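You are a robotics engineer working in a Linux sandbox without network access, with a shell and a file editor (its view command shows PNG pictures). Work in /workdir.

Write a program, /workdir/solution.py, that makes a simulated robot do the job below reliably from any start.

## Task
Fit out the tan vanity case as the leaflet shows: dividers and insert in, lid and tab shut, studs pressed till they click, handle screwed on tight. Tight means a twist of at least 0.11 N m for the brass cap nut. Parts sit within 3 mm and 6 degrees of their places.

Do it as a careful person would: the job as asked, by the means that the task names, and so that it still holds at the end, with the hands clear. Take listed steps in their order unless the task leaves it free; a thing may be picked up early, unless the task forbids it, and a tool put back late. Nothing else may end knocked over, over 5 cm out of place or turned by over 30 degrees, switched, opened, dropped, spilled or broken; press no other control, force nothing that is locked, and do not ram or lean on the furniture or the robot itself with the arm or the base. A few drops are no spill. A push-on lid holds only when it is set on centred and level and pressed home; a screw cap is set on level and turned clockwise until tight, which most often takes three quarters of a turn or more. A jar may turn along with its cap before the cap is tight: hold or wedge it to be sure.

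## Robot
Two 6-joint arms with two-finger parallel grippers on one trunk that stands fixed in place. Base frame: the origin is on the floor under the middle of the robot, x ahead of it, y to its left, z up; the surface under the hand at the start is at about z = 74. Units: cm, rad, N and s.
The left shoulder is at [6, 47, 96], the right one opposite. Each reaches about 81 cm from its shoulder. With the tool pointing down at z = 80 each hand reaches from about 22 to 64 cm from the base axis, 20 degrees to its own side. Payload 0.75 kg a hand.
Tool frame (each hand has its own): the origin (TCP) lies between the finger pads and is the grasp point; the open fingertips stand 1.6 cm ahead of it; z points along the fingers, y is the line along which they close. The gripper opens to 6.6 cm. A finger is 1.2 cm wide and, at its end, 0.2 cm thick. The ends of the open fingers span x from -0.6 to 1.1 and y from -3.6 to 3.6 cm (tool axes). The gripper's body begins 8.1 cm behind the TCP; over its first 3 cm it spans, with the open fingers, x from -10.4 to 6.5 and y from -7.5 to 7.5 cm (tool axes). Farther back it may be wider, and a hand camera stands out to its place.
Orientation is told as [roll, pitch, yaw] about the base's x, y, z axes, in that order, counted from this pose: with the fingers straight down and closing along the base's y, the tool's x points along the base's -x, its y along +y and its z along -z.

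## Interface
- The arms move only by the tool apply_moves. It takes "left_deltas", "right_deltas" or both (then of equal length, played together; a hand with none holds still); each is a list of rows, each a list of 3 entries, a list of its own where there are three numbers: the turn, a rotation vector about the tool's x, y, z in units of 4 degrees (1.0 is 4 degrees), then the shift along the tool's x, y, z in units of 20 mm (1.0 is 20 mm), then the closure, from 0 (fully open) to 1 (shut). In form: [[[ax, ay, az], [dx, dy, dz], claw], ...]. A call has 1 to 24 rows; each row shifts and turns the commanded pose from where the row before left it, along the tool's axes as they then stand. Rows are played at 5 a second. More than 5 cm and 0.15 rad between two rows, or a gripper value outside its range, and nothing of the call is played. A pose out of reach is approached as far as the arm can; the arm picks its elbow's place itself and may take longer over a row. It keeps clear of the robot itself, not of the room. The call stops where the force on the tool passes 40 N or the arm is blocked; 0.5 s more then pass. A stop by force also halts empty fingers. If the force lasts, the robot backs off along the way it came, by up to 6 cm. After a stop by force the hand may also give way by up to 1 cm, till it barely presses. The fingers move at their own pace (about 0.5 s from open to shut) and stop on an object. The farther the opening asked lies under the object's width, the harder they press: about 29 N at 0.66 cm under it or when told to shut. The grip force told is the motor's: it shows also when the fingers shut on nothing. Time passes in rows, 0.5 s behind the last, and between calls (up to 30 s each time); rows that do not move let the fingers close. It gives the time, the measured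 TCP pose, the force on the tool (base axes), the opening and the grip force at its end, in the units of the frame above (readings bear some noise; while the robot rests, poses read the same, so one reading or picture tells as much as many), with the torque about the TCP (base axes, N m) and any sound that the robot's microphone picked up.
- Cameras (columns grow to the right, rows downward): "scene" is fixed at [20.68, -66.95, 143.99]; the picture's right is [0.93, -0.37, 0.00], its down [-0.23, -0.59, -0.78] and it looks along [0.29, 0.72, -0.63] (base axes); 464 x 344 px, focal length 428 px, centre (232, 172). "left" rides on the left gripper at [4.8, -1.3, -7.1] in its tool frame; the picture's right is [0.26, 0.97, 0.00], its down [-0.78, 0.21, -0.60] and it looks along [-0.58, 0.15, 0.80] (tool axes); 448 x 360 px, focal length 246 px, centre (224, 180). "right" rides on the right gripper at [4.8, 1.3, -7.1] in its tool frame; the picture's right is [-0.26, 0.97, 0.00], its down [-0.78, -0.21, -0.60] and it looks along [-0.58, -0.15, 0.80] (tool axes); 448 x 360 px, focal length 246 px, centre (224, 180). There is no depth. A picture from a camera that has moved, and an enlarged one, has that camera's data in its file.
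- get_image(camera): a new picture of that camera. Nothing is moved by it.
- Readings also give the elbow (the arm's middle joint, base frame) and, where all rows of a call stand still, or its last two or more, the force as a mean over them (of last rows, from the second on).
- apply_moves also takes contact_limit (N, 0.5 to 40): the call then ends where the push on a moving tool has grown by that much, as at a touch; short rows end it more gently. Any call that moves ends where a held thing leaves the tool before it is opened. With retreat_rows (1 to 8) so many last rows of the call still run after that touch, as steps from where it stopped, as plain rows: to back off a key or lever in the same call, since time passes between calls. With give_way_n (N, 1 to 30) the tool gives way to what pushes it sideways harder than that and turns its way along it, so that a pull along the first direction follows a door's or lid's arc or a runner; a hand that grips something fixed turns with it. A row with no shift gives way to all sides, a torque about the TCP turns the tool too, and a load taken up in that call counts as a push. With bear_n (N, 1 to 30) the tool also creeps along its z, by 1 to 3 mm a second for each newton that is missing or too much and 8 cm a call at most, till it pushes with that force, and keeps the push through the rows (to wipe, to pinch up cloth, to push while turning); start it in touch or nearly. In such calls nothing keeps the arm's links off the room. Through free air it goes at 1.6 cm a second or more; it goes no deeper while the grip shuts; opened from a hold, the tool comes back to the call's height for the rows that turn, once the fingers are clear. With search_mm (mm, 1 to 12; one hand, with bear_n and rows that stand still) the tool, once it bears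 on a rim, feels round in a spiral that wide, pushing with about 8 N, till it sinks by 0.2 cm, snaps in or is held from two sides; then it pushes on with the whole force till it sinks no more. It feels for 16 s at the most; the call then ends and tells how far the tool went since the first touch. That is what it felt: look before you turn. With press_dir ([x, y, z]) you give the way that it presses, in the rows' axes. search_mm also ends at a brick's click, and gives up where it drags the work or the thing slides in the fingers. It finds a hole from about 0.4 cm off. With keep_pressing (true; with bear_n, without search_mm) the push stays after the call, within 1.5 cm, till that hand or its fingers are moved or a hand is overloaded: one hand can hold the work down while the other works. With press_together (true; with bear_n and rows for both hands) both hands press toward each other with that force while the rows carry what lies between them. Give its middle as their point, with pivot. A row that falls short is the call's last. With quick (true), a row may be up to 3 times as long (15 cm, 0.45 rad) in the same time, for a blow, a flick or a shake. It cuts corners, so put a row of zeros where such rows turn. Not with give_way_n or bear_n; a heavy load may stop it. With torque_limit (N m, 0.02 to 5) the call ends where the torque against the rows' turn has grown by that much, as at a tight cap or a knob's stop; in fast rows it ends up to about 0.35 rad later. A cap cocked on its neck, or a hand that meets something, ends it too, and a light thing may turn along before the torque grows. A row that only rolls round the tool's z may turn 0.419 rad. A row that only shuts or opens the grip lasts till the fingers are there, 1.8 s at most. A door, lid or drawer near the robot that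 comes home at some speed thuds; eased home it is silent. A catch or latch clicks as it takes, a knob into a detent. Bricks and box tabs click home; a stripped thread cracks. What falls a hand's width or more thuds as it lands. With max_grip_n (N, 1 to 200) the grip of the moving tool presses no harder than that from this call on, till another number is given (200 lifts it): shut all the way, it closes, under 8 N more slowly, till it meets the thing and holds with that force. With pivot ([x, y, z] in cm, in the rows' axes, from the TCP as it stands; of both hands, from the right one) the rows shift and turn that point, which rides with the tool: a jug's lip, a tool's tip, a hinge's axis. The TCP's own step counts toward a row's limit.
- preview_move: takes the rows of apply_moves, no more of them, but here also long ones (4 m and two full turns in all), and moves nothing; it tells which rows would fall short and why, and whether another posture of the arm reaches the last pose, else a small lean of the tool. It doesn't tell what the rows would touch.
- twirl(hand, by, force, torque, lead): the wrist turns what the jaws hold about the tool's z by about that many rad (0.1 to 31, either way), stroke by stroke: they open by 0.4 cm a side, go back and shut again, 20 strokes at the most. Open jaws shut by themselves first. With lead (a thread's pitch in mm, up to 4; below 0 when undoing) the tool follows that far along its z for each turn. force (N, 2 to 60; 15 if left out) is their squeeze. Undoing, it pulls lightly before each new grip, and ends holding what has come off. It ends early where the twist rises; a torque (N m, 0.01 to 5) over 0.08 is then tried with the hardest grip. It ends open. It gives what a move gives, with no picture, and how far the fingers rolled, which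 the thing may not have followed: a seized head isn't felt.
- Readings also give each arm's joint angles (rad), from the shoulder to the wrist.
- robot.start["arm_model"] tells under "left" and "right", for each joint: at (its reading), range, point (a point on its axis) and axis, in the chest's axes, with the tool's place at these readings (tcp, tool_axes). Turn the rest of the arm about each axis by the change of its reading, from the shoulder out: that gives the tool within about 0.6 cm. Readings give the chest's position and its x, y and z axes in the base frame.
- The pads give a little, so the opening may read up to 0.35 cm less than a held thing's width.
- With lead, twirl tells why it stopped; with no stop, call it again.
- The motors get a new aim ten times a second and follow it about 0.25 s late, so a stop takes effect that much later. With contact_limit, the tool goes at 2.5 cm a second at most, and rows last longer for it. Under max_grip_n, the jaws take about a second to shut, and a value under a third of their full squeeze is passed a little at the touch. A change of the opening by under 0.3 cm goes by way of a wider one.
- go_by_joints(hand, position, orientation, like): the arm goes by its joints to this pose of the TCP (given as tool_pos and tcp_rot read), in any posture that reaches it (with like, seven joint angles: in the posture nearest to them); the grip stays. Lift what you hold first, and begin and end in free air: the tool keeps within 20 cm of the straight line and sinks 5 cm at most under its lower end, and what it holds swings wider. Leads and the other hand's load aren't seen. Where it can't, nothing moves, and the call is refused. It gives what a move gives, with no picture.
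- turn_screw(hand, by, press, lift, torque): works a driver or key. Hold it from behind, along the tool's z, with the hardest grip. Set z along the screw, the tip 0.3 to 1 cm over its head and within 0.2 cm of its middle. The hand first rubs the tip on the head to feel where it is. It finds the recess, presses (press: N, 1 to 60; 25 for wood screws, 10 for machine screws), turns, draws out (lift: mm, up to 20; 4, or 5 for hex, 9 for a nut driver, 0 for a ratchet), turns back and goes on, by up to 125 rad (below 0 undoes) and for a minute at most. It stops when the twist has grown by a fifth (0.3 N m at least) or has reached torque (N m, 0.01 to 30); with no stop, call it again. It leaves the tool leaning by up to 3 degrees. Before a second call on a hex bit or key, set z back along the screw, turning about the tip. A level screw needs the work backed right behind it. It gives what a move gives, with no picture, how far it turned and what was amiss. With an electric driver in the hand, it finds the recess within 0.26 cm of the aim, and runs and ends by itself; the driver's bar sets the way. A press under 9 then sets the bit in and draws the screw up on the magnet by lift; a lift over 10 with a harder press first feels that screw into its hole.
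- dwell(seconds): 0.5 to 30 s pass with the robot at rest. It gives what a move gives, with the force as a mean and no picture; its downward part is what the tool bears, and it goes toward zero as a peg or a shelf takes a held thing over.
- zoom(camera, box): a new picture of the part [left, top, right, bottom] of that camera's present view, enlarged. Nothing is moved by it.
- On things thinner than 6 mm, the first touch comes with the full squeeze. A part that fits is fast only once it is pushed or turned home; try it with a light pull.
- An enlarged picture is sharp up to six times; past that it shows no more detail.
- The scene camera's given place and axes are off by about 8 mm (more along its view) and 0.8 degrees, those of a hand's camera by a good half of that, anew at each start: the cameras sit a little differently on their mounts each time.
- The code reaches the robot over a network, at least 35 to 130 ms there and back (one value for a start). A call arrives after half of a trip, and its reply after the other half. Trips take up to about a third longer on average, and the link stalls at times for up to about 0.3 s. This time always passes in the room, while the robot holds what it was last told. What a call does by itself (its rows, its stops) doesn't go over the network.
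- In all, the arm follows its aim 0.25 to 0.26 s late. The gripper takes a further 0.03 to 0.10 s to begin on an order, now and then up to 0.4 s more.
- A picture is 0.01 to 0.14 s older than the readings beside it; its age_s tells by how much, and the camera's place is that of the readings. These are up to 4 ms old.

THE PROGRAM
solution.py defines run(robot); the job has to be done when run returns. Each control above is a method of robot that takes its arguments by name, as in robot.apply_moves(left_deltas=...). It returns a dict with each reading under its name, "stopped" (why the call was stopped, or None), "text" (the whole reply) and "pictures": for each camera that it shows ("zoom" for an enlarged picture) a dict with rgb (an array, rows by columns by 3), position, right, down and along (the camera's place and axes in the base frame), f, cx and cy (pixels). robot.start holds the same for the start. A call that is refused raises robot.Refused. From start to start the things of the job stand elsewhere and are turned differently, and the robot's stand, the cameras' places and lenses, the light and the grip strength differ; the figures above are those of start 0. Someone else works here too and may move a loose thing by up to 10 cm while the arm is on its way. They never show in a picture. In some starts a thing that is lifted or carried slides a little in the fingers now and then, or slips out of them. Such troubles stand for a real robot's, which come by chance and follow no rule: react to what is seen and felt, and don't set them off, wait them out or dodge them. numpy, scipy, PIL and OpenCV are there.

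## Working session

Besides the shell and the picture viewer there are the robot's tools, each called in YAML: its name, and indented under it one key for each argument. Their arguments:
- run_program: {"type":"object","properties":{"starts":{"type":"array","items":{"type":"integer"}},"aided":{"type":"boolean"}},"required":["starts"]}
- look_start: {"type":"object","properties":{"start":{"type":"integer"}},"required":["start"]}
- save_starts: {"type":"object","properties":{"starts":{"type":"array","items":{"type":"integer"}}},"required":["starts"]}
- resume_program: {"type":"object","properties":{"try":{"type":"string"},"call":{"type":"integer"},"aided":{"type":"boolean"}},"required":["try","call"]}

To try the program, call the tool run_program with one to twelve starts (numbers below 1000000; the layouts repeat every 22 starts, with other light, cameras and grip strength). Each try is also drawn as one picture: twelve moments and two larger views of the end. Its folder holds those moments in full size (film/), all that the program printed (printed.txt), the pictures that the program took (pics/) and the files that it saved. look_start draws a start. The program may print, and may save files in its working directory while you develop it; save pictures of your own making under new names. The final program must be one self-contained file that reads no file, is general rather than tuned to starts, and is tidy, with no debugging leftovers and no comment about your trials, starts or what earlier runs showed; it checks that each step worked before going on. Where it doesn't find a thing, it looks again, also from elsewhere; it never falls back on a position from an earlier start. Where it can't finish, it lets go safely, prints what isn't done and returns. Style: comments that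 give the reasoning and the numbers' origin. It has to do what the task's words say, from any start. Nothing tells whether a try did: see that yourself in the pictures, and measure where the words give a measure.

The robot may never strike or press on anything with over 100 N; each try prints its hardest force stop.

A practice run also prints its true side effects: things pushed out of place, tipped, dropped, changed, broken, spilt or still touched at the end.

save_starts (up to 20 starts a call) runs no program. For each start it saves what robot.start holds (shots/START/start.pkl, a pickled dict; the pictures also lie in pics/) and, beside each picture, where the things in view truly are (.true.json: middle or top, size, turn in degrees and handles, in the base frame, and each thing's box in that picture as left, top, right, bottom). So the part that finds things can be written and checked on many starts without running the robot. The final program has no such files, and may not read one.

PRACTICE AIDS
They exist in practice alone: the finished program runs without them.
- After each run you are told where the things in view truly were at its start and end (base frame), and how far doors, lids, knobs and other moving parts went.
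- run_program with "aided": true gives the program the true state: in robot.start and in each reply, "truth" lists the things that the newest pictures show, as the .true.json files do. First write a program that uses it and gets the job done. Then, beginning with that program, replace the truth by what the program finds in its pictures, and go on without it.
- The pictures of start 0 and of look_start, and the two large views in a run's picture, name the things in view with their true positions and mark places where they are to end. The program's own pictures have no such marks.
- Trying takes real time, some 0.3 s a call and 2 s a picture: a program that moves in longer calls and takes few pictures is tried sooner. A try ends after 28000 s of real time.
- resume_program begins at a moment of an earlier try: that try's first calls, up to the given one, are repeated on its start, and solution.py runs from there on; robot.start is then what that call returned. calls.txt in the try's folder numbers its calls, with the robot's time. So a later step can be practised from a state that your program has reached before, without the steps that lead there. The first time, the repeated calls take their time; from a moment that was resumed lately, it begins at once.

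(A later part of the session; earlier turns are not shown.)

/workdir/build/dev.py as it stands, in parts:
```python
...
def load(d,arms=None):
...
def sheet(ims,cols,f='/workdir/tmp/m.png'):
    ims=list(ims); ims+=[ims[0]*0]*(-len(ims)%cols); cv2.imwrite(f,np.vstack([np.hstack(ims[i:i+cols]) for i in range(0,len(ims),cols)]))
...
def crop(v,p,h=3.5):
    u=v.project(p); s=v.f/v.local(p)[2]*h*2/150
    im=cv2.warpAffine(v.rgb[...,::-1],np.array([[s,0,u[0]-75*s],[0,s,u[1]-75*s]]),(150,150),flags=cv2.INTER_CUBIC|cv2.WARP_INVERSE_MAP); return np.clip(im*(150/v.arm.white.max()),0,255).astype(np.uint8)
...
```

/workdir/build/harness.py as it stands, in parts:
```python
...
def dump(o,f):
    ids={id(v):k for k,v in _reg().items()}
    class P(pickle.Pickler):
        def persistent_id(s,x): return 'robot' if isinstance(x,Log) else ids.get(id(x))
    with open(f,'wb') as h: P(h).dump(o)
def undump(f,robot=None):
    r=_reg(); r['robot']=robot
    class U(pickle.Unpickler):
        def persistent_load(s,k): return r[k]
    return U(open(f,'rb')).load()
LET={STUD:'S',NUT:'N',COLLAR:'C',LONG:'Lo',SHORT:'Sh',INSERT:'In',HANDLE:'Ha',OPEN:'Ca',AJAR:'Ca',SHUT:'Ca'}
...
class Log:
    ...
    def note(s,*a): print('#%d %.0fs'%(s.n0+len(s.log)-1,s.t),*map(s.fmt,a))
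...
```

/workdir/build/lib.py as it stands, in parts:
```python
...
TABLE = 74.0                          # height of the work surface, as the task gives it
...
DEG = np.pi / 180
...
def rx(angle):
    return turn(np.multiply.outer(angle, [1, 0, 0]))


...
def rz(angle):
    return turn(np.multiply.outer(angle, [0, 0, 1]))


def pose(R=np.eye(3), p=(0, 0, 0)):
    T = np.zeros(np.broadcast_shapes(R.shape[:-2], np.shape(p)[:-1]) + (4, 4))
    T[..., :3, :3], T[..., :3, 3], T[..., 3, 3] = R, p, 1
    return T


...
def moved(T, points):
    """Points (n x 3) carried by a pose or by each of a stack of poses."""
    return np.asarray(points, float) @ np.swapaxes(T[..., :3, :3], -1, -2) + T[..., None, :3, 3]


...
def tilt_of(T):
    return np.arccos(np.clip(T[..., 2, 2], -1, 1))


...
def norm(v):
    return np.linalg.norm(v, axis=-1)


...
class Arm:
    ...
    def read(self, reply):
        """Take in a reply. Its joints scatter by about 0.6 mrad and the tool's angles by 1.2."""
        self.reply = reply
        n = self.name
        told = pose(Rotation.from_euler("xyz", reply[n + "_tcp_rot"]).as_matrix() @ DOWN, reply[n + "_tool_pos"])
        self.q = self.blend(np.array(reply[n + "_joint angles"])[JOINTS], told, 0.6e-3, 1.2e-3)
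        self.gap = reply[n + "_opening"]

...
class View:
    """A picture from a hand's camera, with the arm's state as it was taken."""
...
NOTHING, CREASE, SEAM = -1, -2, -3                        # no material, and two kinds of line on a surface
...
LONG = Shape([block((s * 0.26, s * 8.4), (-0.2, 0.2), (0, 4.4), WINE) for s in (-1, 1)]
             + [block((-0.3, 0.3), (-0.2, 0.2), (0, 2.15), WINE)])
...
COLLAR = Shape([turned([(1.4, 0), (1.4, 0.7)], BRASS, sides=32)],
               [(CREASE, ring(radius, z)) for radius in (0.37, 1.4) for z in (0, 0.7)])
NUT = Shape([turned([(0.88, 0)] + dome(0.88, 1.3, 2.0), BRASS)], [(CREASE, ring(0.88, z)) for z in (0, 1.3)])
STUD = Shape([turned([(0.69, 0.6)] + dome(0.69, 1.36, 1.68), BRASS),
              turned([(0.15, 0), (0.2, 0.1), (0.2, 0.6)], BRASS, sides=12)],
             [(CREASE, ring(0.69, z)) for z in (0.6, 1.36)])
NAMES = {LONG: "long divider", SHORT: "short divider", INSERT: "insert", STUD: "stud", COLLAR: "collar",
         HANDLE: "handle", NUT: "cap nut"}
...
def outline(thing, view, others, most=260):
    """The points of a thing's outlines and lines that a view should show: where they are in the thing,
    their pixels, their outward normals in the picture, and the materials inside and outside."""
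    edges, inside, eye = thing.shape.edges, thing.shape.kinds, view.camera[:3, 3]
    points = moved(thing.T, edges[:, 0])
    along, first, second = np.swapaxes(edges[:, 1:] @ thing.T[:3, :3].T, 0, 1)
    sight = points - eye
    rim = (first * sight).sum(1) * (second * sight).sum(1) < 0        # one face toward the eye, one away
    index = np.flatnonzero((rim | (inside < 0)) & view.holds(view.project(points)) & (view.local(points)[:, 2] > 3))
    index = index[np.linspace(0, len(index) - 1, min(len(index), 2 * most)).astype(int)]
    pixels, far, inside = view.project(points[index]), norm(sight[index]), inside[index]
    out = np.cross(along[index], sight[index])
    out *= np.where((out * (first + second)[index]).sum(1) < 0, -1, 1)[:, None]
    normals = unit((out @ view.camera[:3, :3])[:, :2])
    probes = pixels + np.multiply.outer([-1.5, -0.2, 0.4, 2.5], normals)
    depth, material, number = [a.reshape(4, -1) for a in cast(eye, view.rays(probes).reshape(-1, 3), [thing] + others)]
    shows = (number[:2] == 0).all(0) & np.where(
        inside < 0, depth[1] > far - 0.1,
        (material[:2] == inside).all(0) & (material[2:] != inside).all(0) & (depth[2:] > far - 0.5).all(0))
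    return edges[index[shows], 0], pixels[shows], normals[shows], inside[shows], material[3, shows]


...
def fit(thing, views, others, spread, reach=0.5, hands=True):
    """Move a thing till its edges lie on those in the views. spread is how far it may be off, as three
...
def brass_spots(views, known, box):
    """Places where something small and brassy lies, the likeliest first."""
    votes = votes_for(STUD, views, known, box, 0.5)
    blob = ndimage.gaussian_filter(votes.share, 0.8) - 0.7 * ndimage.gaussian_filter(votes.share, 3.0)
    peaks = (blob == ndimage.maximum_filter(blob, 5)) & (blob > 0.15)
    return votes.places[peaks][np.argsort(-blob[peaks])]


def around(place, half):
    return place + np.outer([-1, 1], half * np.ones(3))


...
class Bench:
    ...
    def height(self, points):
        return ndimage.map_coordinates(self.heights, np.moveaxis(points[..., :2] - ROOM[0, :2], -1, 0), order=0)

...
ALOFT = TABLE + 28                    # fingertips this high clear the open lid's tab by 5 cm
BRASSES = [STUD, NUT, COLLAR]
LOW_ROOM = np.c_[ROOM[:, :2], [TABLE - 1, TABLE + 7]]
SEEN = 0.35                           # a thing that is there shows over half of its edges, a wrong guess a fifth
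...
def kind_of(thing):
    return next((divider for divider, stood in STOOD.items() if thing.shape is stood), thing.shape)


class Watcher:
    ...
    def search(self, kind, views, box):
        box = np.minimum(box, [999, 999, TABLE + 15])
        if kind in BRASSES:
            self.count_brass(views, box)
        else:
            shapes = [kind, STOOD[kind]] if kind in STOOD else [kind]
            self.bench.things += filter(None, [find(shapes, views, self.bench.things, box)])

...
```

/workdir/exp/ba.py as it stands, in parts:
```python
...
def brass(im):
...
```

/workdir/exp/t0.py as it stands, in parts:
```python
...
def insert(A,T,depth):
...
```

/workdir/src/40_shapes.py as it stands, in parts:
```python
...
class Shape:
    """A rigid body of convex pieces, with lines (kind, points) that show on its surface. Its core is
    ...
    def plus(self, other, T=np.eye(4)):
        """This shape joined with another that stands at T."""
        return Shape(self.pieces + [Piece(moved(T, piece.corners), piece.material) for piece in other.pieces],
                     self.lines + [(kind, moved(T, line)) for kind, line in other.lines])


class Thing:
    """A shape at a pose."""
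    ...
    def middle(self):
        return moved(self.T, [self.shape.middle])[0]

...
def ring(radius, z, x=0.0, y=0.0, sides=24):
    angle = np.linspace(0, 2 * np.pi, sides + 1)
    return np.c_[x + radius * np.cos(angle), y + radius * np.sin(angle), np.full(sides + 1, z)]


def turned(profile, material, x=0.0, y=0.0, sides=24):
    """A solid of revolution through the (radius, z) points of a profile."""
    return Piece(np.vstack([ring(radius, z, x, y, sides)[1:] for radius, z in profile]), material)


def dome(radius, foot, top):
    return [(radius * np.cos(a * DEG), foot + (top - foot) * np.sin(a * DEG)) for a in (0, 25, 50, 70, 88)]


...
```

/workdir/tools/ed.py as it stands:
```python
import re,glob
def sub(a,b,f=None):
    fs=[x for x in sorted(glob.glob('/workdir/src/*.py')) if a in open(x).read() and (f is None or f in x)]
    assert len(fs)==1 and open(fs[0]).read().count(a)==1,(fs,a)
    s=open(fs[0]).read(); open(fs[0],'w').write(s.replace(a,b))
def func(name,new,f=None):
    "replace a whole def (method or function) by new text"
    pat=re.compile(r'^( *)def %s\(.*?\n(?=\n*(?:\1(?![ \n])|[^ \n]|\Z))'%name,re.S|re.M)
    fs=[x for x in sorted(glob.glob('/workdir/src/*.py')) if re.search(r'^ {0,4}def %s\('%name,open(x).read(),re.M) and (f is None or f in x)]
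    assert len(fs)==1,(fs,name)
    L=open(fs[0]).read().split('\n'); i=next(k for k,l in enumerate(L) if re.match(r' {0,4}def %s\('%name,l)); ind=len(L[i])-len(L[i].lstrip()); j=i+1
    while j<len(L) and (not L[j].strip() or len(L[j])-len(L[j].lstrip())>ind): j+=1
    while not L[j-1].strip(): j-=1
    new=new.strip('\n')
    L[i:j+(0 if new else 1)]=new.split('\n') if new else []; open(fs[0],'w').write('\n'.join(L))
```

```bash
cd /workdir; cat > tools/pk.py <<'E'
import sys,glob,re,pickle,numpy as np
rows=[]
for d in sorted(glob.glob('/workdir/runs/%s*'%sys.argv[1])):
    L=open(d+'/out.txt').read().split('\n'); log=pickle.load(open(d+'/log.pkl','rb')); kind='?'
    for i,l in enumerate(L):
        m=re.search(r' hold .*\] ([A-Z][a-z]?)\[',l)
        if m: kind=m.group(1)
        if ' peck ' in l:
            n=int(l.split()[0][1:]); seen=next((x for x in L[i+1:i+3] if ' seen ' in x),None); name,z0={'S':('corner stud',84.05),'C':('collar',85.55),'N':('cap nut',86.2),'Ha':('leather handle',86.7)}[kind]
            r=log[n][2]; T=[t for t in r.get('truth') or [] if t['name'].endswith(name)]; z=min(T,key=lambda t:np.linalg.norm(np.subtract(t['centre'],r['left_tool_pos'])))['centre'][2]-z0 if T else np.nan
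            e=9.2 if kind=='S' else 11.2
            rows.append((kind,round(z,2),'%s#%d kin %s seen %s F %s'%(d.split('start')[1],n,l.split()[3],'%.2f'%(float(seen.split()[-1][:-1])-e) if seen else 'snap',l.split()[-1][:-1])))
for k in sorted({r[0] for r in rows}): print(k,' | '.join('%.2f: %s'%r[1:] for r in sorted(rows) if r[0]==k))
E
python tools/pk.py 031
```

```text
C -0.75: 0#682 kin -0.77 seen -0.76 F 2.5 | -0.75: 1#685 kin -0.76 seen -0.79 F 1.7 | -0.75: 11#351 kin -0.72 seen -0.71 F 2.2 | -0.75: 2#718 kin -0.70 seen -0.68 F 2.2 | -0.75: 2#778 kin -0.72 seen -0.72 F 0.9 | -0.65: 1#754 kin -0.64 seen -0.66 F 2.1 | -0.65: 11#383 kin -0.70 seen -0.67 F 2.5 | -0.65: 3#610 kin -0.73 seen -0.73 F 1.8 | -0.65: 8#494 kin -0.68 seen -0.66 F 1.5 | -0.55: 8#559 kin -0.57 seen -0.57 F 2.1 | -0.45: 0#604 kin -0.58 seen -0.52 F 1.6 | -0.35: 3#684 kin -0.42 seen -0.44 F 1.0 | -0.15: 3#671 kin -0.25 seen -0.23 F 1.0
Ha -0.80: 0#713 kin -0.70 seen -0.69 F 1.7 | -0.80: 1#792 kin -0.72 seen -0.66 F 1.5 | -0.80: 8#588 kin -0.69 seen -0.66 F 1.4 | -0.70: 2#809 kin -0.68 seen -0.63 F 1.2 | -0.60: 11#416 kin -0.54 seen -0.35 F 7.1 | -0.50: 3#715 kin -0.43 seen -0.40 F 2.0
N -0.30: 0#775 kin -0.24 seen -0.23 F 3.3 | -0.30: 0#947 kin -0.19 seen -0.26 F 12.9 | -0.30: 1#819 kin -0.21 seen -0.24 F 7.0 | -0.30: 1#965 kin -0.36 seen -0.33 F 6.4 | -0.30: 11#444 kin -0.33 seen -0.28 F 8.3 | -0.30: 11#591 kin -0.33 seen -0.27 F 3.9 | -0.30: 2#1019 kin -0.27 seen -0.20 F 4.5 | -0.30: 2#896 kin -0.28 seen -0.31 F 5.1 | -0.30: 3#775 kin -0.29 seen -0.26 F 7.9 | -0.30: 3#951 kin -0.32 seen -0.32 F 2.6 | -0.30: 8#639 kin -0.30 seen -0.28 F 2.2 | -0.30: 8#813 kin -0.28 seen -0.21 F 9.0
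S -0.55: 0#439 kin -0.44 seen snap F 4.0 | -0.55: 1#296 kin -0.61 seen snap F 4.4 | -0.55: 11#227 kin -0.58 seen snap F 5.8 | -0.55: 2#294 kin -0.63 seen snap F 2.9 | -0.55: 2#431 kin -0.52 seen snap F 3.6 | -0.55: 3#336 kin -0.76 seen snap F 4.8 | -0.55: 8#406 kin -0.61 seen snap F 5.3 | -0.55: 8#462 kin -0.57 seen snap F 3.5 | -0.45: 0#313 kin -0.55 seen -0.57 F 3.2 | -0.45: 0#381 kin -0.50 seen -0.46 F 4.3 | -0.45: 0#573 kin -0.46 seen -0.47 F 3.4 | -0.45: 1#325 kin -0.49 seen -0.55 F 2.9 | -0.45: 1#386 kin -0.49 seen -0.34 F 2.7 | -0.45: 11#257 kin -0.55 seen -0.53 F 3.1 | -0.45: 2#342 kin -0.50 seen -0.47 F 1.7 | -0.45: 2#404 kin -0.51 seen -0.16 F 3.2 | -0.45: 2#416 kin -0.47 seen -0.22 F 3.2 | -0.45: 3#303 kin -0.52 seen -0.49 F 1.3 | -0.45: 3#546 kin -0.53 seen -0.55 F 2.4 | -0.45: 8#350 kin -0.50 seen -0.46 F 2.5 | -0.35: 11#307 kin -0.52 seen -0.47 F 1.8 | -0.35: 3#398 kin -0.49 seen -0.41 F 1.2 | -0.35: 8#293 kin -0.47 seen -0.46 F 1.8 | -0.15: 2#464 kin -0.30 seen -0.33 F 4.7 | -0.05: 0#301 kin -0.10 seen -0.11 F 8.3 | -0.05: 11#297 kin -0.13 seen -0.10 F 8.2 | -0.05: 2#327 kin -0.11 seen -0.06 F 7.1 | -0.05: 2#392 kin -0.07 seen 0.09 F 8.2 | -0.05: 3#535 kin -0.17 seen -0.19 F 1.6
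```

```bash
cd /workdir; cat >> build/dev.py <<'E'
def state(run,n):
    "the job at the last checkpoint before call n"
    return undump([f for f in sorted(glob.glob('/workdir/runs/%s/ck_*.pkl'%run)) if int(f[-8:-4])<=max(n,80)][-1])[0]
_logs={}
def views_of(run,a,b,J):
    "views of the calls a..b, through J's calibration"
    d='/workdir/runs/'+run
    if run not in _logs: _logs.clear(); _logs[run]=pickle.load(open(d+'/log.pkl','rb'))
    log=_logs[run]; fs=sorted((f for f in glob.glob(d+'/pics/*.png') if int(os.path.basename(f).split('_')[0])>0),key=lambda f:int(os.path.basename(f).split('_')[0]))
    idx=[i for i,(n,k,r) in enumerate(log) if i and r['pictures']]; V=[]
    for i,f in zip(idx,fs[len(fs)-len(idx):]):
        if a<=i<=b:
            n,k,r=log[i]; A=J.arms[k['camera']=='right']; A.read(next(x[2] for x in log[i::-1] if 'left_tool_pos' in x[2]))
            v=View(A,dict(list(r['pictures'].values())[0],rgb=cv2.imread(f)[...,::-1].copy())); v.n=i; v.truth=r.get('truth'); V.append(v)
    return V
def notes(run,word):
    return [(int(l.split()[0][1:]),l) for l in open('/workdir/runs/%s/out.txt'%run) if l[0]=='#' and l.split()[2]==word]
def brief(t): return '%s%s t%d q%.2f'%(LET[kind_of(t)],t.middle.round(1),tilt_of(t.T)/DEG,t.quality) if t else '-'
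E
tools/o 031_start0 880 950 | grep -v "settle\| dip " | sed 's/np.float64//g' | cut -c1-190; tools/o 031_start11 265 335 | grep "confirm\|there\|fetch" | sed 's/np.float64//g' | cut -c1-190; tools/o 031_start3 405 530 | grep -v "settle\| dip " | sed 's/np.float64//g' | cut -c1-190;  tools/o 031_start0 450 560 | grep "confirm\|there\|fetch" | sed 's/np.float64//g' | cut -c1-190
```

```text
#880 1482s case 0.07 [1.04 3.01 -0.03 0.01 -0.01 -0.73] Ca[34.12 26.14 77.97] y95.5 t0 (true [35.6 26.4 77.9] y81.0 t0)
#893 1509s case 0.49 [-0.13 -0.45 0.09 0.14 -0.09 -0.07] Ca[35.73 26.34 77.99] y81.2 t0 (true [35.6 26.4 77.9] y81.0 t0)
#897 1515s sits [0.37 0.39] [0.33 -0.33 0.52] 0.63 N[34.77 20.44 85.44] y-158.7 t1 (true [34.7 20.4 85.3] y-1.0 t0)
#897 1515s ===== 15 cap nut 2 cpu 135
#902 1527s confirm 0.31 N[57.58 -33.33 74.51] y91.3 t104 (true [53.4 -23.4 74.9] y177.0 t87)
#902 1527s there [(0.36), (0.48)] N[57.69 -33.34 74.36] y-91.0 t91 (true [53.4 -23.4 74.9] y177.0 t87) C[59.03 -34.49 72.91] y-0.1 t87 (true [34.6 20.4 83.6] y1
#902 1527s fetch inf False
cap nut 2: neither hand can take the cap nut
#907 1544s confirm 0.29 N[57.58 -40.67 74.62] y88.8 t105 (true [53.4 -23.4 74.9] y177.0 t87)
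#907 1544s there []
#911 1555s confirm 0.34 N[53.37 -23.84 75.07] y10.9 t99 (true [53.4 -23.4 74.9] y177.0 t87)
#911 1555s there [(0.55)] N[53.46 -23.51 74.91] y-175.9 t87 (true [53.4 -23.4 74.9] y177.0 t87)
#911 1555s fetch inf False
#911 1555s relay right 6.12 [36 0 74.33] 22.00 55.00
#913 1559s hover 0.46 [-0.46 0.25 -0.41 0.05 -0 0.04] N[53.41 -23.49 74.87] y94.0 t87 (true [53.4 -23.4 74.9] y177.0 t87)
#917 1564s grip 1.65
#920 1571s hold [0.45 0.4 0.36 0.35 0.24 0.18] [-0.28 -0.1 0.07] N[35.83 0.05 77.51] y-59.8 t22 (true [35.7 0.1 77.4] y144.0 t23)
#933 1594s confirm 0.47 N[36.13 -0.12 75.12] y-60.3 t1 (true [36.1 -0.1 75] y142.0 t0)
#933 1594s there [(0.46)] N[36.13 -0.13 75.09] y13.4 t0 (true [36.1 -0.1 75] y142.0 t0)
#933 1594s fetch 0.00 0.00
#935 1597s hover 0.36 [-0.07 0.51 0.13 0.09 -0.08 0] N[36.13 -0.08 75.1] y13.4 t0 (true [36.1 -0.1 75] y142.0 t0)
#940 1603s grip 1.67
#944 1609s hold [0.32 0.28 0.23 0.24 0.06 0.13] [-0.74 -0.05 -0.18] N[36.87 31.12 87.76] y-68.8 t1 (true [36.9 31.1 87.6] y-137.0 t1)
#944 1609s case 0.63 [-0.53 -0.14 -0.16 0.12 -0.04 -0.01] Ca[35.68 26.33 77.97] y81.2 t0 (true [35.6 26.4 77.9] y81.0 t0)
#947 1613s peck -0.19 [-1.04 0.46 -1.88 0.57 1.16 -0.16] [-4.1, 2.4, 12.9]
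#949 1613s hold [0.28 0.25 0.23 0.2 0.08 0.13] [-0.17 0.15 -0.28] N[36.55 32.31 86.04] y-69.0 t1 (true [36.5 32.3 85.9] y-136.0 t0)
#949 1613s seen 0.52 [-0.25 0.29 -0.05 0.26 0.02 0.03] [6.06 0.06 10.94]
#950 1616s stroke 2.00 1.59 [0.04, 0.14, -0.02] [6.08 -0.35 11.22]
#272 431s confirm 0.54 S[43.2 -6.93 74.46] y110.9 t3 (true [43.4 -6.9 74.8] y-13.0 t163)
#272 431s there [(0.69)] S[43.17 -6.9 74.73] y148.0 t164 (true [43.4 -6.9 74.8] y-13.0 t163)
#272 431s fetch inf False
#277 446s confirm 0.59 S[63.83 13.47 74.84] y102.3 t1 (true [64.1 13.6 74.8] y90.0 t0)
#277 446s fetch 2.53 30.00
#323 502s confirm 0.65 S[43.19 -6.9 74.7] y144.0 t163 (true [43.4 -6.9 74.8] y-13.0 t163)
#323 502s there [(0.66)] S[43.19 -6.9 74.7] y118.5 t163 (true [43.4 -6.9 74.8] y-13.0 t163)
#323 502s fetch inf False
#328 517s confirm 0.57 S[43.18 -6.9 74.69] y141.6 t164 (true [43.4 -6.9 74.8] y-13.0 t163)
#328 517s there [(0.58)] S[43.18 -6.9 74.69] y101.9 t165 (true [43.4 -6.9 74.8] y-13.0 t163)
#328 517s fetch inf False
#333 532s confirm 0.59 S[43.18 -6.92 74.67] y143.4 t165 (true [43.4 -6.9 74.8] y-13.0 t163)
#333 532s there [(0.6)] S[43.18 -6.91 74.67] y99.6 t164 (true [43.4 -6.9 74.8] y-13.0 t163)
#333 532s fetch inf False
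#408 667s case 0.60 [-0.43 -0.12 0.12 0.18 0.06 -0.35] Ca[50.28 36.3 77.98] y11.1 t0 (true [51 36.3 77.9] y11.0 t0)
#408 667s sits [0.59 0.6] [-0.43 -0.22 -0.09] 0.35 S[58.41 33.69 83.52] y40.9 t0 (true [59.2 33.7 83.5] y-108.0 t0)
#408 667s ===== 10 stud 4 cpu 58
#421 714s confirm 0.37 S[22.28 -4.37 74.78] y-118.4 t1 (true [23 -4.4 74.8] y-76.0 t0)
#421 714s there []
#496 848s missed 0.74 [2.19 6.53 7.39 -16.32 2.58 10.3]
#500 854s confirm 0.25 S[22.28 -4.33 74.89] y-146.7 t0 (true [23 -4.4 74.8] y-76.0 t0)
#500 854s there []
stud 4: no loose stud was found
#512 899s confirm 0.60 S[22.27 -4.41 74.8] y171.0 t1 (true [23 -4.4 74.8] y-76.0 t0)
#512 899s fetch 0.00 0.00
#514 903s hover 0.54 [0.22 0.87 0.17 -0.01 0.08 -0] S[22.3 -4.32 74.82] y171.0 t0 (true [23 -4.4 74.8] y-76.0 t0)
#520 909s grip 1.25
#523 918s missed 1.18 [1.49 15.64 6.86 19.81 5.06 -0.69]
#526 919s hold [0.43 0.39 0.35 0.33 0.24 0.21] [0.83 0.38 -0.18] S[56.62 40.66 86.04] y-108.8 t1 (true [57.4 40.7 86.1] y4.0 t1)
#526 919s case 0.49 [-0.42 -0.01 0.01 0.01 0.01 -0.22] Ca[50.24 36.31 77.98] y10.9 t0 (true [51 36.3 77.9] y11.0 t0)
#533 927s confirm 0.65 S[53.84 -25.86 74.82] y111.4 t1 (true [53.8 -25.8 74.8] y-50.0 t0)
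#533 927s fetch inf False
#556 967s confirm 0.64 S[35.83 -0 74.91] y-29.9 t1 (true [35.8 0 74.8] y169.0 t0)
#556 967s fetch 0.00 0.00
```

```bash
cd /workdir/build; python - <<'E'
from dev import *
import re
D=[]
for d in sorted(glob.glob('/workdir/runs/031_*')+glob.glob('/workdir/runs/029_*')):
    run=d.split('/')[-1]
    for n,l in notes(run,'confirm'):
        m=re.search(r'confirm (\S+) ([SNC])\[(.*?)\] y(\S+) t(\d+)',l)
        if not m: continue
        J=state(run,n); V=views_of(run,n-2,n,J); c=np.array(m.group(3).split(),float)
        T=[t for t in V[-1].truth if 'brass' in t['name'] and norm(c-t['centre'])<1.6]; t=min(T,key=lambda t:norm(c-t['centre'])) if T else None
        known=[x for x in J.bench.things if not (x.shape in BRASSES and norm(x.middle-c)<1.5)]
        D.append(dict(tag='%s#%d'%(run.replace('_start','.'),n),views=V,c=c,kind=m.group(2),q=float(m.group(1)),true=t,known=known,height=float(J.bench.height(c[None])[0])))
dump(D,'/workdir/tmp/brass.pkl'); print(len(D))
ims=[]
for e in D:
    if e['q']<.55 or (e['true'] and (e['true'].get('tilt') or 0)>10):
        for v in e['views']:
            im=crop(v,e['c'],2.6); cv2.putText(im,'%s %s%.2f'%(e['tag'][2:],e['kind'],e['q']),(1,10),0,.38,(0,0,255)); ims.append(im)
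sheet(ims,12)
E
```

```text
160
```

View /workdir/tmp/m.png

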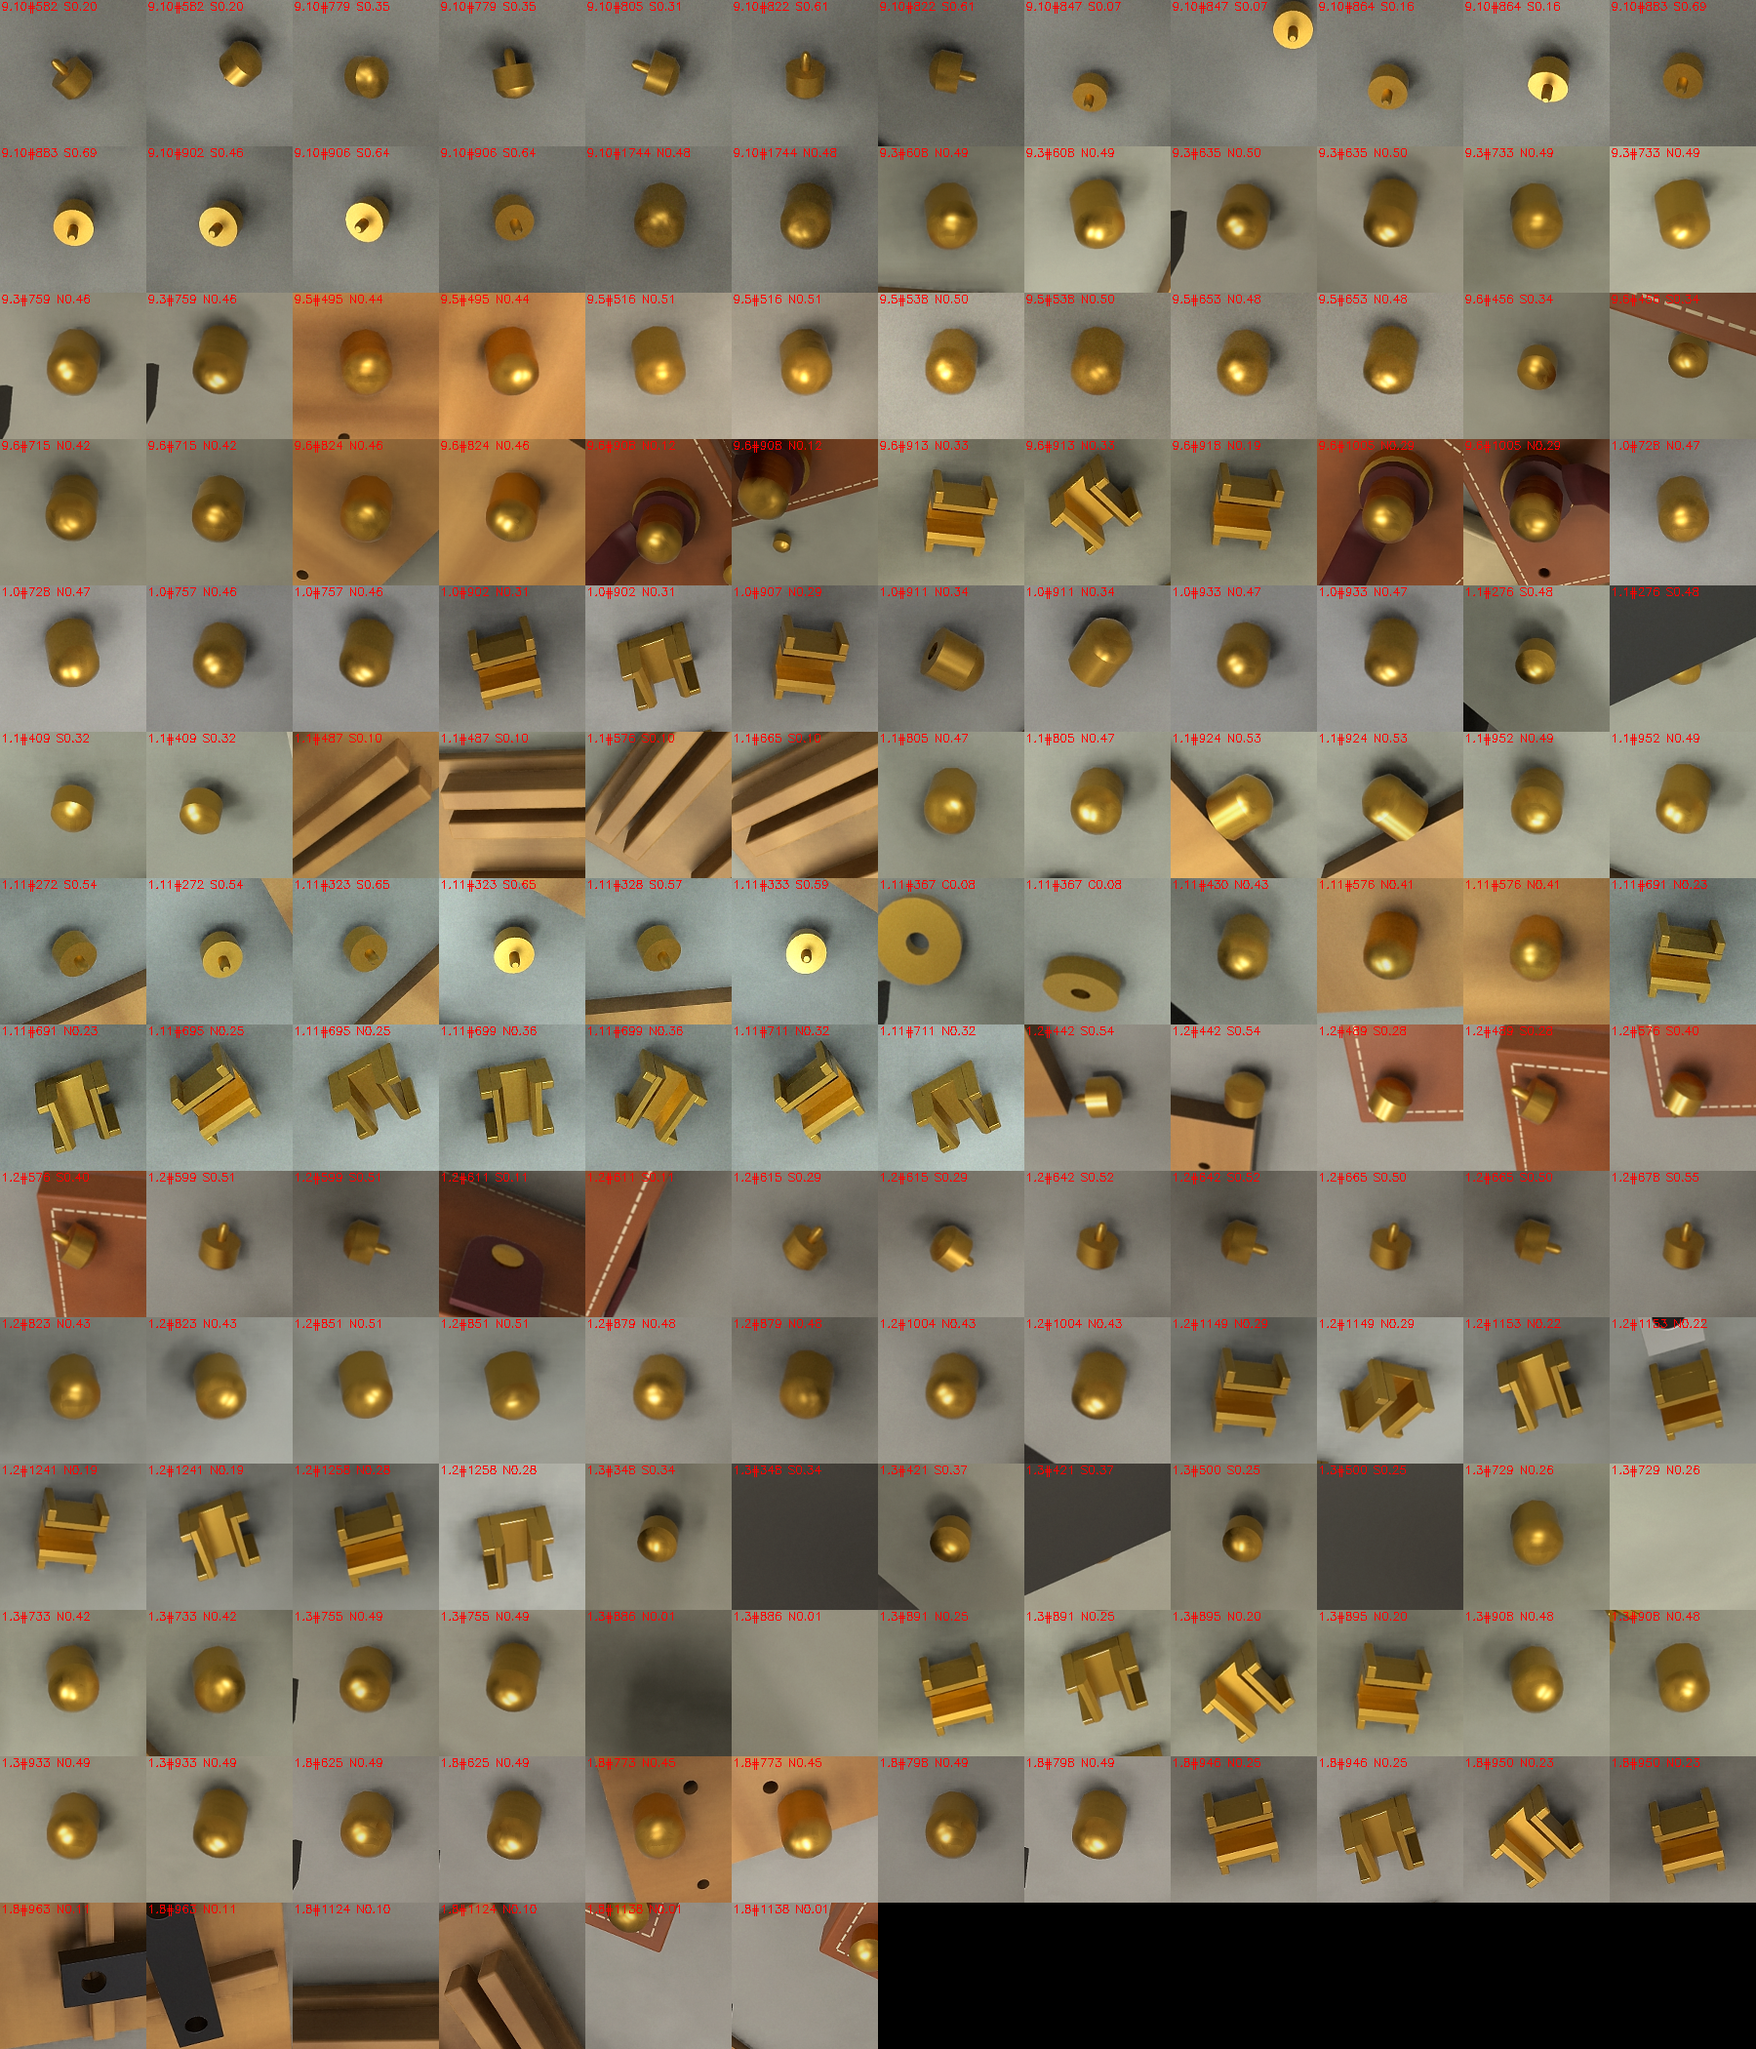

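```bash
cd /workdir; cat tools/stock.py; python - <<'E'
import sys; sys.path.insert(0,'/workdir/tools')
from ed import *
sub("BRASS)], [(CREASE, ring(0.88, z)) for z in (0, 1.3)])","BRASS)], [(CREASE, ring(0.88, 0))])")
sub('''def around(place, half):''','''def identify(spot, views, known):
    """The brass part that best explains the views of a spot. Each kind is tried upright, and if that leaves
    doubt, tipped in all directions."""
    def trial(shape, R):
        head = shape.pieces[0].middle
        part = Thing(shape, pose(R, spot - R @ head))
        lean = 0.03 if R[2, 2] > 0.99 else 0.25
        part.quality = fit(part, views[:4], known, [0.4, 0.4, 0.4, lean, lean, 0.01], 0.6)
        return part

    def best_of(parts):
        parts = sorted(parts, key=lambda part: -part.quality)[:5]
        for part in parts:
            lean = 0.03 if tilt_of(part.T) < 0.1 else 0.15
            part.quality = fit(part, views, known, [0.2, 0.2, 0.2, lean, lean, 0.01], 0.3)
            # Nothing sinks into the table, except a stud's pin.
            part.quality -= max(TABLE - 0.15 - moved(part.T, part.shape.pieces[0].corners)[:, 2].min(), 0) / 2
        return max(parts, key=lambda part: part.quality + 0.03 * (tilt_of(part.T) < 0.1))

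    best = best_of([trial(shape, np.eye(3)) for shape in BRASSES])
    if 0.15 < best.quality < 0.75:
        tips = [(STUD, 90, 8), (STUD, 165, 3), (NUT, 90, 8), (NUT, 180, 1), (COLLAR, 35, 6), (COLLAR, 80, 5)]
        best = best_of([best] + [trial(shape, rz(2 * np.pi * k / count) @ rx(tilt * DEG))
                                 for shape, tilt, count in tips for k in range(count)])
    return best


def around(place, half):''')
sub("BRASSES = [STUD, NUT, COLLAR]\n","")
sub('''NAMES = {LONG''','''BRASSES = [STUD, NUT, COLLAR]
NAMES = {LONG''')
E
tools/mk; cat > tools/br.py <<'E'
from dev import *
D=undump('/workdir/tmp/brass.pkl'); K={'stud':STUD,'nut':NUT,'collar':COLLAR}; Q={}; t0=time.time()
for e in D[int(os.environ['P'])::2]:
    if len(e['views'])<2: continue
    sp=brass_spots(e['views'],e['known'],around(e['c'],3.0)); t=e['true']; k=t and K.get(t['name'].split()[-1])
    p=identify(sp[0] if len(sp) else e['c'],e['views'],e['known'])
    ok=k is p.shape and abs(tilt_of(p.T)/DEG-(t.get('tilt') or 0))<12
    Q.setdefault((t['name'].split()[-1]+('*' if (t.get('tilt') or 0)>10 else '')) if t else 'none',[]).append(round(float(p.quality),2))
    if k and (not ok or p.quality<.5 or not len(sp)): print(e['tag'],len(sp),'ok' if ok else 'WRONG',brief(p),t['name'],t['centre'],t.get('tilt'))
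for k,v in Q.items(): print(k,sorted(v))
print(time.time()-t0)
E
cd build; export OMP_NUM_THREADS=1 OPENBLAS_NUM_THREADS=1; P=0 python - <../tools/br.py & P=1 python - <../tools/br.py; wait
```

```text
from dev import *
for r in RUNS[int(os.environ['K'])::2]:
    arms,V,X,tr=survey(r); W=Watcher.__new__(Watcher); W.arms=W.left,W.right=arms; W.bench=Bench(); W.fitted={}; W.foreign=[]; W.missed={}; W.spots=X
    for A in arms: A.load=A.hold=None
    t0=time.time(); W.take_stock(V); th=true_things(tr); o=[]
    for t in W.loose(*BRASSES):
        u=min(th,key=lambda u:norm(u.middle-t.middle)); o.append((LET.get(u.shape,'?')+('%d'%u.tilt if u.tilt else '') if norm(u.middle-t.middle)<1.5 else '-')+':%s%.0f %.2f'%(LET[t.shape],tilt_of(t.T)/DEG,t.quality))
    print(r,' | '.join(o),'%.0f s'%(time.time()-t0)); dump(W,'/workdir/tmp/w_%s.pkl'%r)
    h=(W.bench.field<0).sum(2)-3; c=cv2.applyColorMap(np.clip(np.sqrt(h/25)*255,0,255).astype(np.uint8),cv2.COLORMAP_JET); c[(h==0)&(W.bench.bare<0)]=0; c=cv2.resize(c,None,fx=5,fy=5,interpolation=0)
    m=mosaic(V); k=cv2.resize(np.uint8(W.bench.bare<0),None,fx=5,fy=5,interpolation=0)>0; m[k]=m[k]//3+c[k]//3*2; cv2.imwrite('/workdir/tmp/map_%s.png'%r,m)
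029.10#864 4 WRONG S[32.1 34.9 74.6] t0 q0.70 brass corner stud [31.7, 35.4, 74.8] 180
029.5#495 6 ok N[ 45.9 -12.4  76. ] t0 q0.48 brass cap nut [45.5, -12.5, 76.0] 0
029.6#715 1 ok N[31.3  7.8 75.2] t0 q0.46 brass cap nut [31.4, 7.6, 75.0] 0
031.2#489 1 ok S[45.5 22.7 83.9] t89 q0.42 brass corner stud [46.0, 22.5, 83.9] 90
031.2#665 4 ok S[38.7 20.  74.7] t90 q0.50 brass corner stud [39.3, 19.8, 74.7] 90
031.3#421 2 ok S[21.1 -5.3 72.1] t1 q-0.85 brass corner stud [23.0, -4.4, 74.8] 0
031.3#588 3 ok C[36.2 -0.1 74. ] t3 q0.14 brass handle collar [36.8, 0.2, 74.3] 0
031.3#733 3 ok N[ 26.2 -15.1  75. ] t0 q0.48 brass cap nut [26.9, -15.2, 75.0] 0
stud [-0.85, 0.57, 0.6, 0.61, 0.61, 0.61, 0.62, 0.64, 0.64, 0.64, 0.64, 0.65, 0.65, 0.65, 0.65, 0.66, 0.66, 0.66, 0.66, 0.66, 0.67, 0.68, 0.7, 0.72]
stud* [0.42, 0.5, 0.5, 0.54, 0.59, 0.6, 0.66, 0.7]
collar [0.14, 0.61, 0.62, 0.63, 0.64, 0.65, 0.66, 0.66, 0.67, 0.68, 0.68, 0.69, 0.69, 0.7, 0.7]
nut [0.46, 0.48, 0.48, 0.51, 0.52, 0.54, 0.55, 0.55, 0.55, 0.55, 0.56, 0.57, 0.58, 0.58, 0.62, 0.63]
none [-1.88, -1.88, -0.94, 0.29]
bearing [0.13, 0.18, 0.27, 0.28, 0.3, 0.31]
65.57987332344055
029.10#883 4 WRONG S[32.8 35.  74.7] t0 q0.69 brass corner stud [32.4, 35.4, 74.8] 180
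029.3#483 1 ok C[28.5 -4.1 73.8] t5 q0.02 brass handle collar [28.9, -3.8, 74.3] 0
029.6#1005 1 WRONG C[41.9 26.3 84.6] t37 q0.28 brass cap nut [42.2, 25.9, 85.3] 0
031.1#276 3 ok S[23.3  2.5 74.8] t0 q0.47 brass corner stud [23.3, 2.4, 74.8] 0
031.11#576 3 ok N[39.7  0.3 76. ] t0 q0.47 brass cap nut [39.9, 0.4, 76.0] 0
031.2#576 1 ok S[45.5 22.7 83.9] t89 q0.40 brass corner stud [46.0, 22.5, 83.9] 90
031.2#823 2 ok N[ 47.4 -11.9  75. ] t0 q0.50 brass cap nut [47.7, -12.1, 75.0] 0
031.3#348 3 ok S[22.2 -6.3 71.6] t0 q-1.12 brass corner stud [23.0, -4.4, 74.8] 0
031.3#500 0 ok S[22.3 -4.3 74.9] t0 q0.26 brass corner stud [23.0, -4.4, 74.8] 0
stud [-1.12, 0.26, 0.47, 0.57, 0.62, 0.63, 0.64, 0.64, 0.65, 0.65, 0.66, 0.66, 0.67, 0.67, 0.68, 0.68, 0.69, 0.69, 0.69, 0.71, 0.73]
none [0.06, 0.07, 0.13, 0.28, 0.66]
stud* [0.4, 0.52, 0.53, 0.64, 0.66, 0.69, 0.69]
nut [0.28, 0.47, 0.5, 0.52, 0.54, 0.54, 0.54, 0.55, 0.56, 0.56, 0.56, 0.57, 0.58, 0.61, 0.67]
collar [0.02, 0.62, 0.63, 0.64, 0.65, 0.65, 0.66, 0.66, 0.67, 0.67, 0.67, 0.68, 0.69, 0.71]
bearing [0.2, 0.24, 0.27, 0.27, 0.28, 0.28, 0.32, 0.33]
nut* [0.58, 0.61]
75.29178595542908
```

```bash
cd /workdir; python - <<'E'
import sys; sys.path.insert(0,'/workdir/tools')
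from ed import *
sub('''STUD = Shape([turned([(0.69, 0.6)] + dome(0.69, 1.36, 1.68), BRASS),
              turned([(0.15, 0), (0.2, 0.1), (0.2, 0.6)], BRASS, sides=12)],
             [(CREASE, ring(0.69, z)) for z in (0.6, 1.36)])
''','''HEAD = Shape([turned([(0.69, 0.6)] + dome(0.69, 1.36, 1.68), BRASS)], [(CREASE, ring(0.69, z)) for z in (0.6, 1.36)])
PIN = Shape([turned([(0.15, 0), (0.2, 0.1), (0.205, 0.3), (0.2, 0.6)], BRASS, sides=12)])
STUD = HEAD.plus(PIN)
''')
sub('''    shows = (number[:2] == 0).all(0) & np.where(''','''    inside = np.where((inside == BRASS) & (material == BRASS).all(0) & (depth[3] > far + 0.15), CREASE, inside)
    shows = (number[:2] == 0).all(0) & np.where(''')
func('identify','''def identify(spot, views, known, rivals=()):
    """The brass part that best explains the views of a spot. Each kind is tried upright, and if that leaves
    doubt, tipped in all directions."""
    def trial(shape, R):
        part, lean = Thing(shape, pose(R, spot - R @ shape.pieces[0].middle)), 0.03 if R[2, 2] > 0.99 else 0.25
        part.quality = fit(part, views[:4], known, [0.4 * shape.radius] * 3 + [lean, lean, 0.01], 0.7 * shape.radius)
        return part

    def merit(part):
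        upright = tilt_of(part.T) < 0.1
        part.quality = fit(part, views, known, [0.2] * 3 + [0.03 if upright else 0.15] * 2 + [0.01], 0.3)
        # Nothing sinks into the table, except a stud's pin.
        part.quality -= max(TABLE - 0.15 - moved(part.T, part.shape.pieces[0].corners)[:, 2].min(), 0) / 2
        if part.shape is STUD and not upright:          # its head looks much the same any way up; the pin tells
            pin = fit(Thing(PIN, part.T), views, known + [Thing(HEAD, part.T)], [0.04] * 6, 0.12)
            note("pin", pin, part.quality, tilt_of(part.T) / DEG)
            return part.quality + 0.4 * (pin - 0.3)
        return part.quality + 0.03 * upright

    best = max([trial(shape, np.eye(3)) for shape in BRASSES] + list(rivals), key=merit)
    if best.quality > 0.1 and (best.quality < 0.55 or best.shape is STUD):
        tips = [(STUD, 90, 8), (STUD, 165, 3), (STUD, 180, 1), (NUT, 90, 8), (NUT, 180, 1), (COLLAR, 35, 6), (COLLAR, 80, 5)]
        parts = [trial(shape, rz(2 * np.pi * k / count) @ rx(tilt * DEG)) for shape, tilt, count in tips
                 for k in range(count) if best.quality < 0.55 or shape is STUD]
        best = max([best] + sorted(parts, key=lambda part: -part.quality)[:5], key=merit)
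    return best
''')
s=open('tools/br.py').read()
s=s.replace("    p=identify(","    N=[]; lib.note=lambda *a:N.append(a[1:])\n    p=identify(").replace("    if k and (not ok","    if k is STUD and N: Q.setdefault('pin'+'*'*((t.get('tilt') or 0)>10),[]).append(round(float(max(N,key=lambda n:n[1]+.4*n[0])[0]),2))\n    if k and (not ok")
open('tools/br.py','w').write(s)
E
tools/mk; cd build; export OMP_NUM_THREADS=1 OPENBLAS_NUM_THREADS=1; P=0 python - <../tools/br.py & P=1 python - <../tools/br.py; wait
```

```text
029.10#864 4 WRONG S[32.1 34.9 74.6] t0 q0.70 brass corner stud [31.7, 35.4, 74.8] 180
029.5#495 6 ok N[ 45.9 -12.4  76. ] t0 q0.48 brass cap nut [45.5, -12.5, 76.0] 0
029.6#715 1 ok N[31.3  7.8 75.2] t0 q0.46 brass cap nut [31.4, 7.6, 75.0] 0
031.2#489 1 ok S[45.5 22.7 83.9] t89 q0.41 brass corner stud [46.0, 22.5, 83.9] 90
031.2#599 3 ok S[38.8 20.1 74.7] t90 q0.49 brass corner stud [39.3, 20.0, 74.7] 90
031.2#665 4 ok S[38.7 20.  74.7] t90 q0.49 brass corner stud [39.3, 19.8, 74.7] 90
031.3#421 2 ok S[21.1 -5.3 72.1] t1 q-0.86 brass corner stud [23.0, -4.4, 74.8] 0
031.3#733 3 ok N[ 26.2 -15.1  75. ] t0 q0.48 brass cap nut [26.9, -15.2, 75.0] 0
stud [-0.86, 0.57, 0.6, 0.6, 0.61, 0.61, 0.62, 0.64, 0.64, 0.64, 0.64, 0.65, 0.65, 0.65, 0.65, 0.65, 0.65, 0.66, 0.66, 0.66, 0.67, 0.68, 0.7, 0.72]
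pin [0.05, 0.06, 0.06, 0.09, 0.1, 0.1, 0.11, 0.13, 0.13, 0.14, 0.17, 0.18, 0.18, 0.18, 0.19, 0.2, 0.21, 0.21, 0.22, 0.23, 0.27, 0.28, 0.32]
stud* [0.41, 0.49, 0.49, 0.54, 0.56, 0.58, 0.6, 0.7]
pin* [0.46, 0.46, 0.46, 0.46, 0.54, 0.57, 0.61, 0.62]
collar [0.61, 0.61, 0.62, 0.63, 0.64, 0.65, 0.66, 0.66, 0.66, 0.68, 0.68, 0.69, 0.69, 0.69, 0.7]
nut [0.46, 0.48, 0.48, 0.51, 0.53, 0.53, 0.55, 0.55, 0.56, 0.56, 0.56, 0.56, 0.58, 0.59, 0.62, 0.63]
none [-1.93, -1.81, -1.0, 0.28]
bearing [0.18, 0.26, 0.28, 0.31, 0.32, 0.33]
46.75684356689453
029.10#883 4 WRONG S[32.8 35.  74.7] t0 q0.69 brass corner stud [32.4, 35.4, 74.8] 180
029.6#1005 1 WRONG S[41.9 26.4 85.6] t1 q0.28 brass cap nut [42.2, 25.9, 85.3] 0
031.1#276 3 ok S[23.3  2.5 74.8] t0 q0.47 brass corner stud [23.3, 2.4, 74.8] 0
031.11#576 3 ok N[39.7  0.3 76. ] t0 q0.46 brass cap nut [39.9, 0.4, 76.0] 0
031.2#576 1 ok S[45.5 22.7 83.9] t89 q0.40 brass corner stud [46.0, 22.5, 83.9] 90
031.2#823 2 ok N[ 47.4 -11.9  75. ] t0 q0.50 brass cap nut [47.7, -12.1, 75.0] 0
031.3#348 3 ok S[22.2 -6.2 71.6] t0 q-1.12 brass corner stud [23.0, -4.4, 74.8] 0
031.3#500 0 ok S[22.3 -4.3 74.9] t0 q0.26 brass corner stud [23.0, -4.4, 74.8] 0
stud [-1.12, 0.26, 0.47, 0.57, 0.62, 0.63, 0.63, 0.64, 0.65, 0.65, 0.66, 0.66, 0.66, 0.67, 0.68, 0.68, 0.69, 0.69, 0.69, 0.71, 0.72]
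pin [0.04, 0.05, 0.11, 0.14, 0.14, 0.14, 0.15, 0.18, 0.19, 0.21, 0.21, 0.21, 0.22, 0.24, 0.25, 0.27, 0.28, 0.3, 0.3, 0.39]
none [0.06, 0.07, 0.28, 0.66, 0.75]
stud* [0.4, 0.51, 0.54, 0.61, 0.62, 0.65, 0.69]
pin* [0.38, 0.41, 0.42, 0.42, 0.48, 0.48, 0.54]
nut [0.28, 0.46, 0.5, 0.52, 0.54, 0.54, 0.55, 0.55, 0.56, 0.56, 0.57, 0.57, 0.58, 0.6, 0.67]
collar [0.61, 0.62, 0.63, 0.64, 0.64, 0.65, 0.66, 0.66, 0.66, 0.67, 0.67, 0.68, 0.69, 0.7]
bearing [0.21, 0.23, 0.24, 0.24, 0.24, 0.31, 0.33, 0.34]
nut* [0.58, 0.59]
51.68669629096985
```

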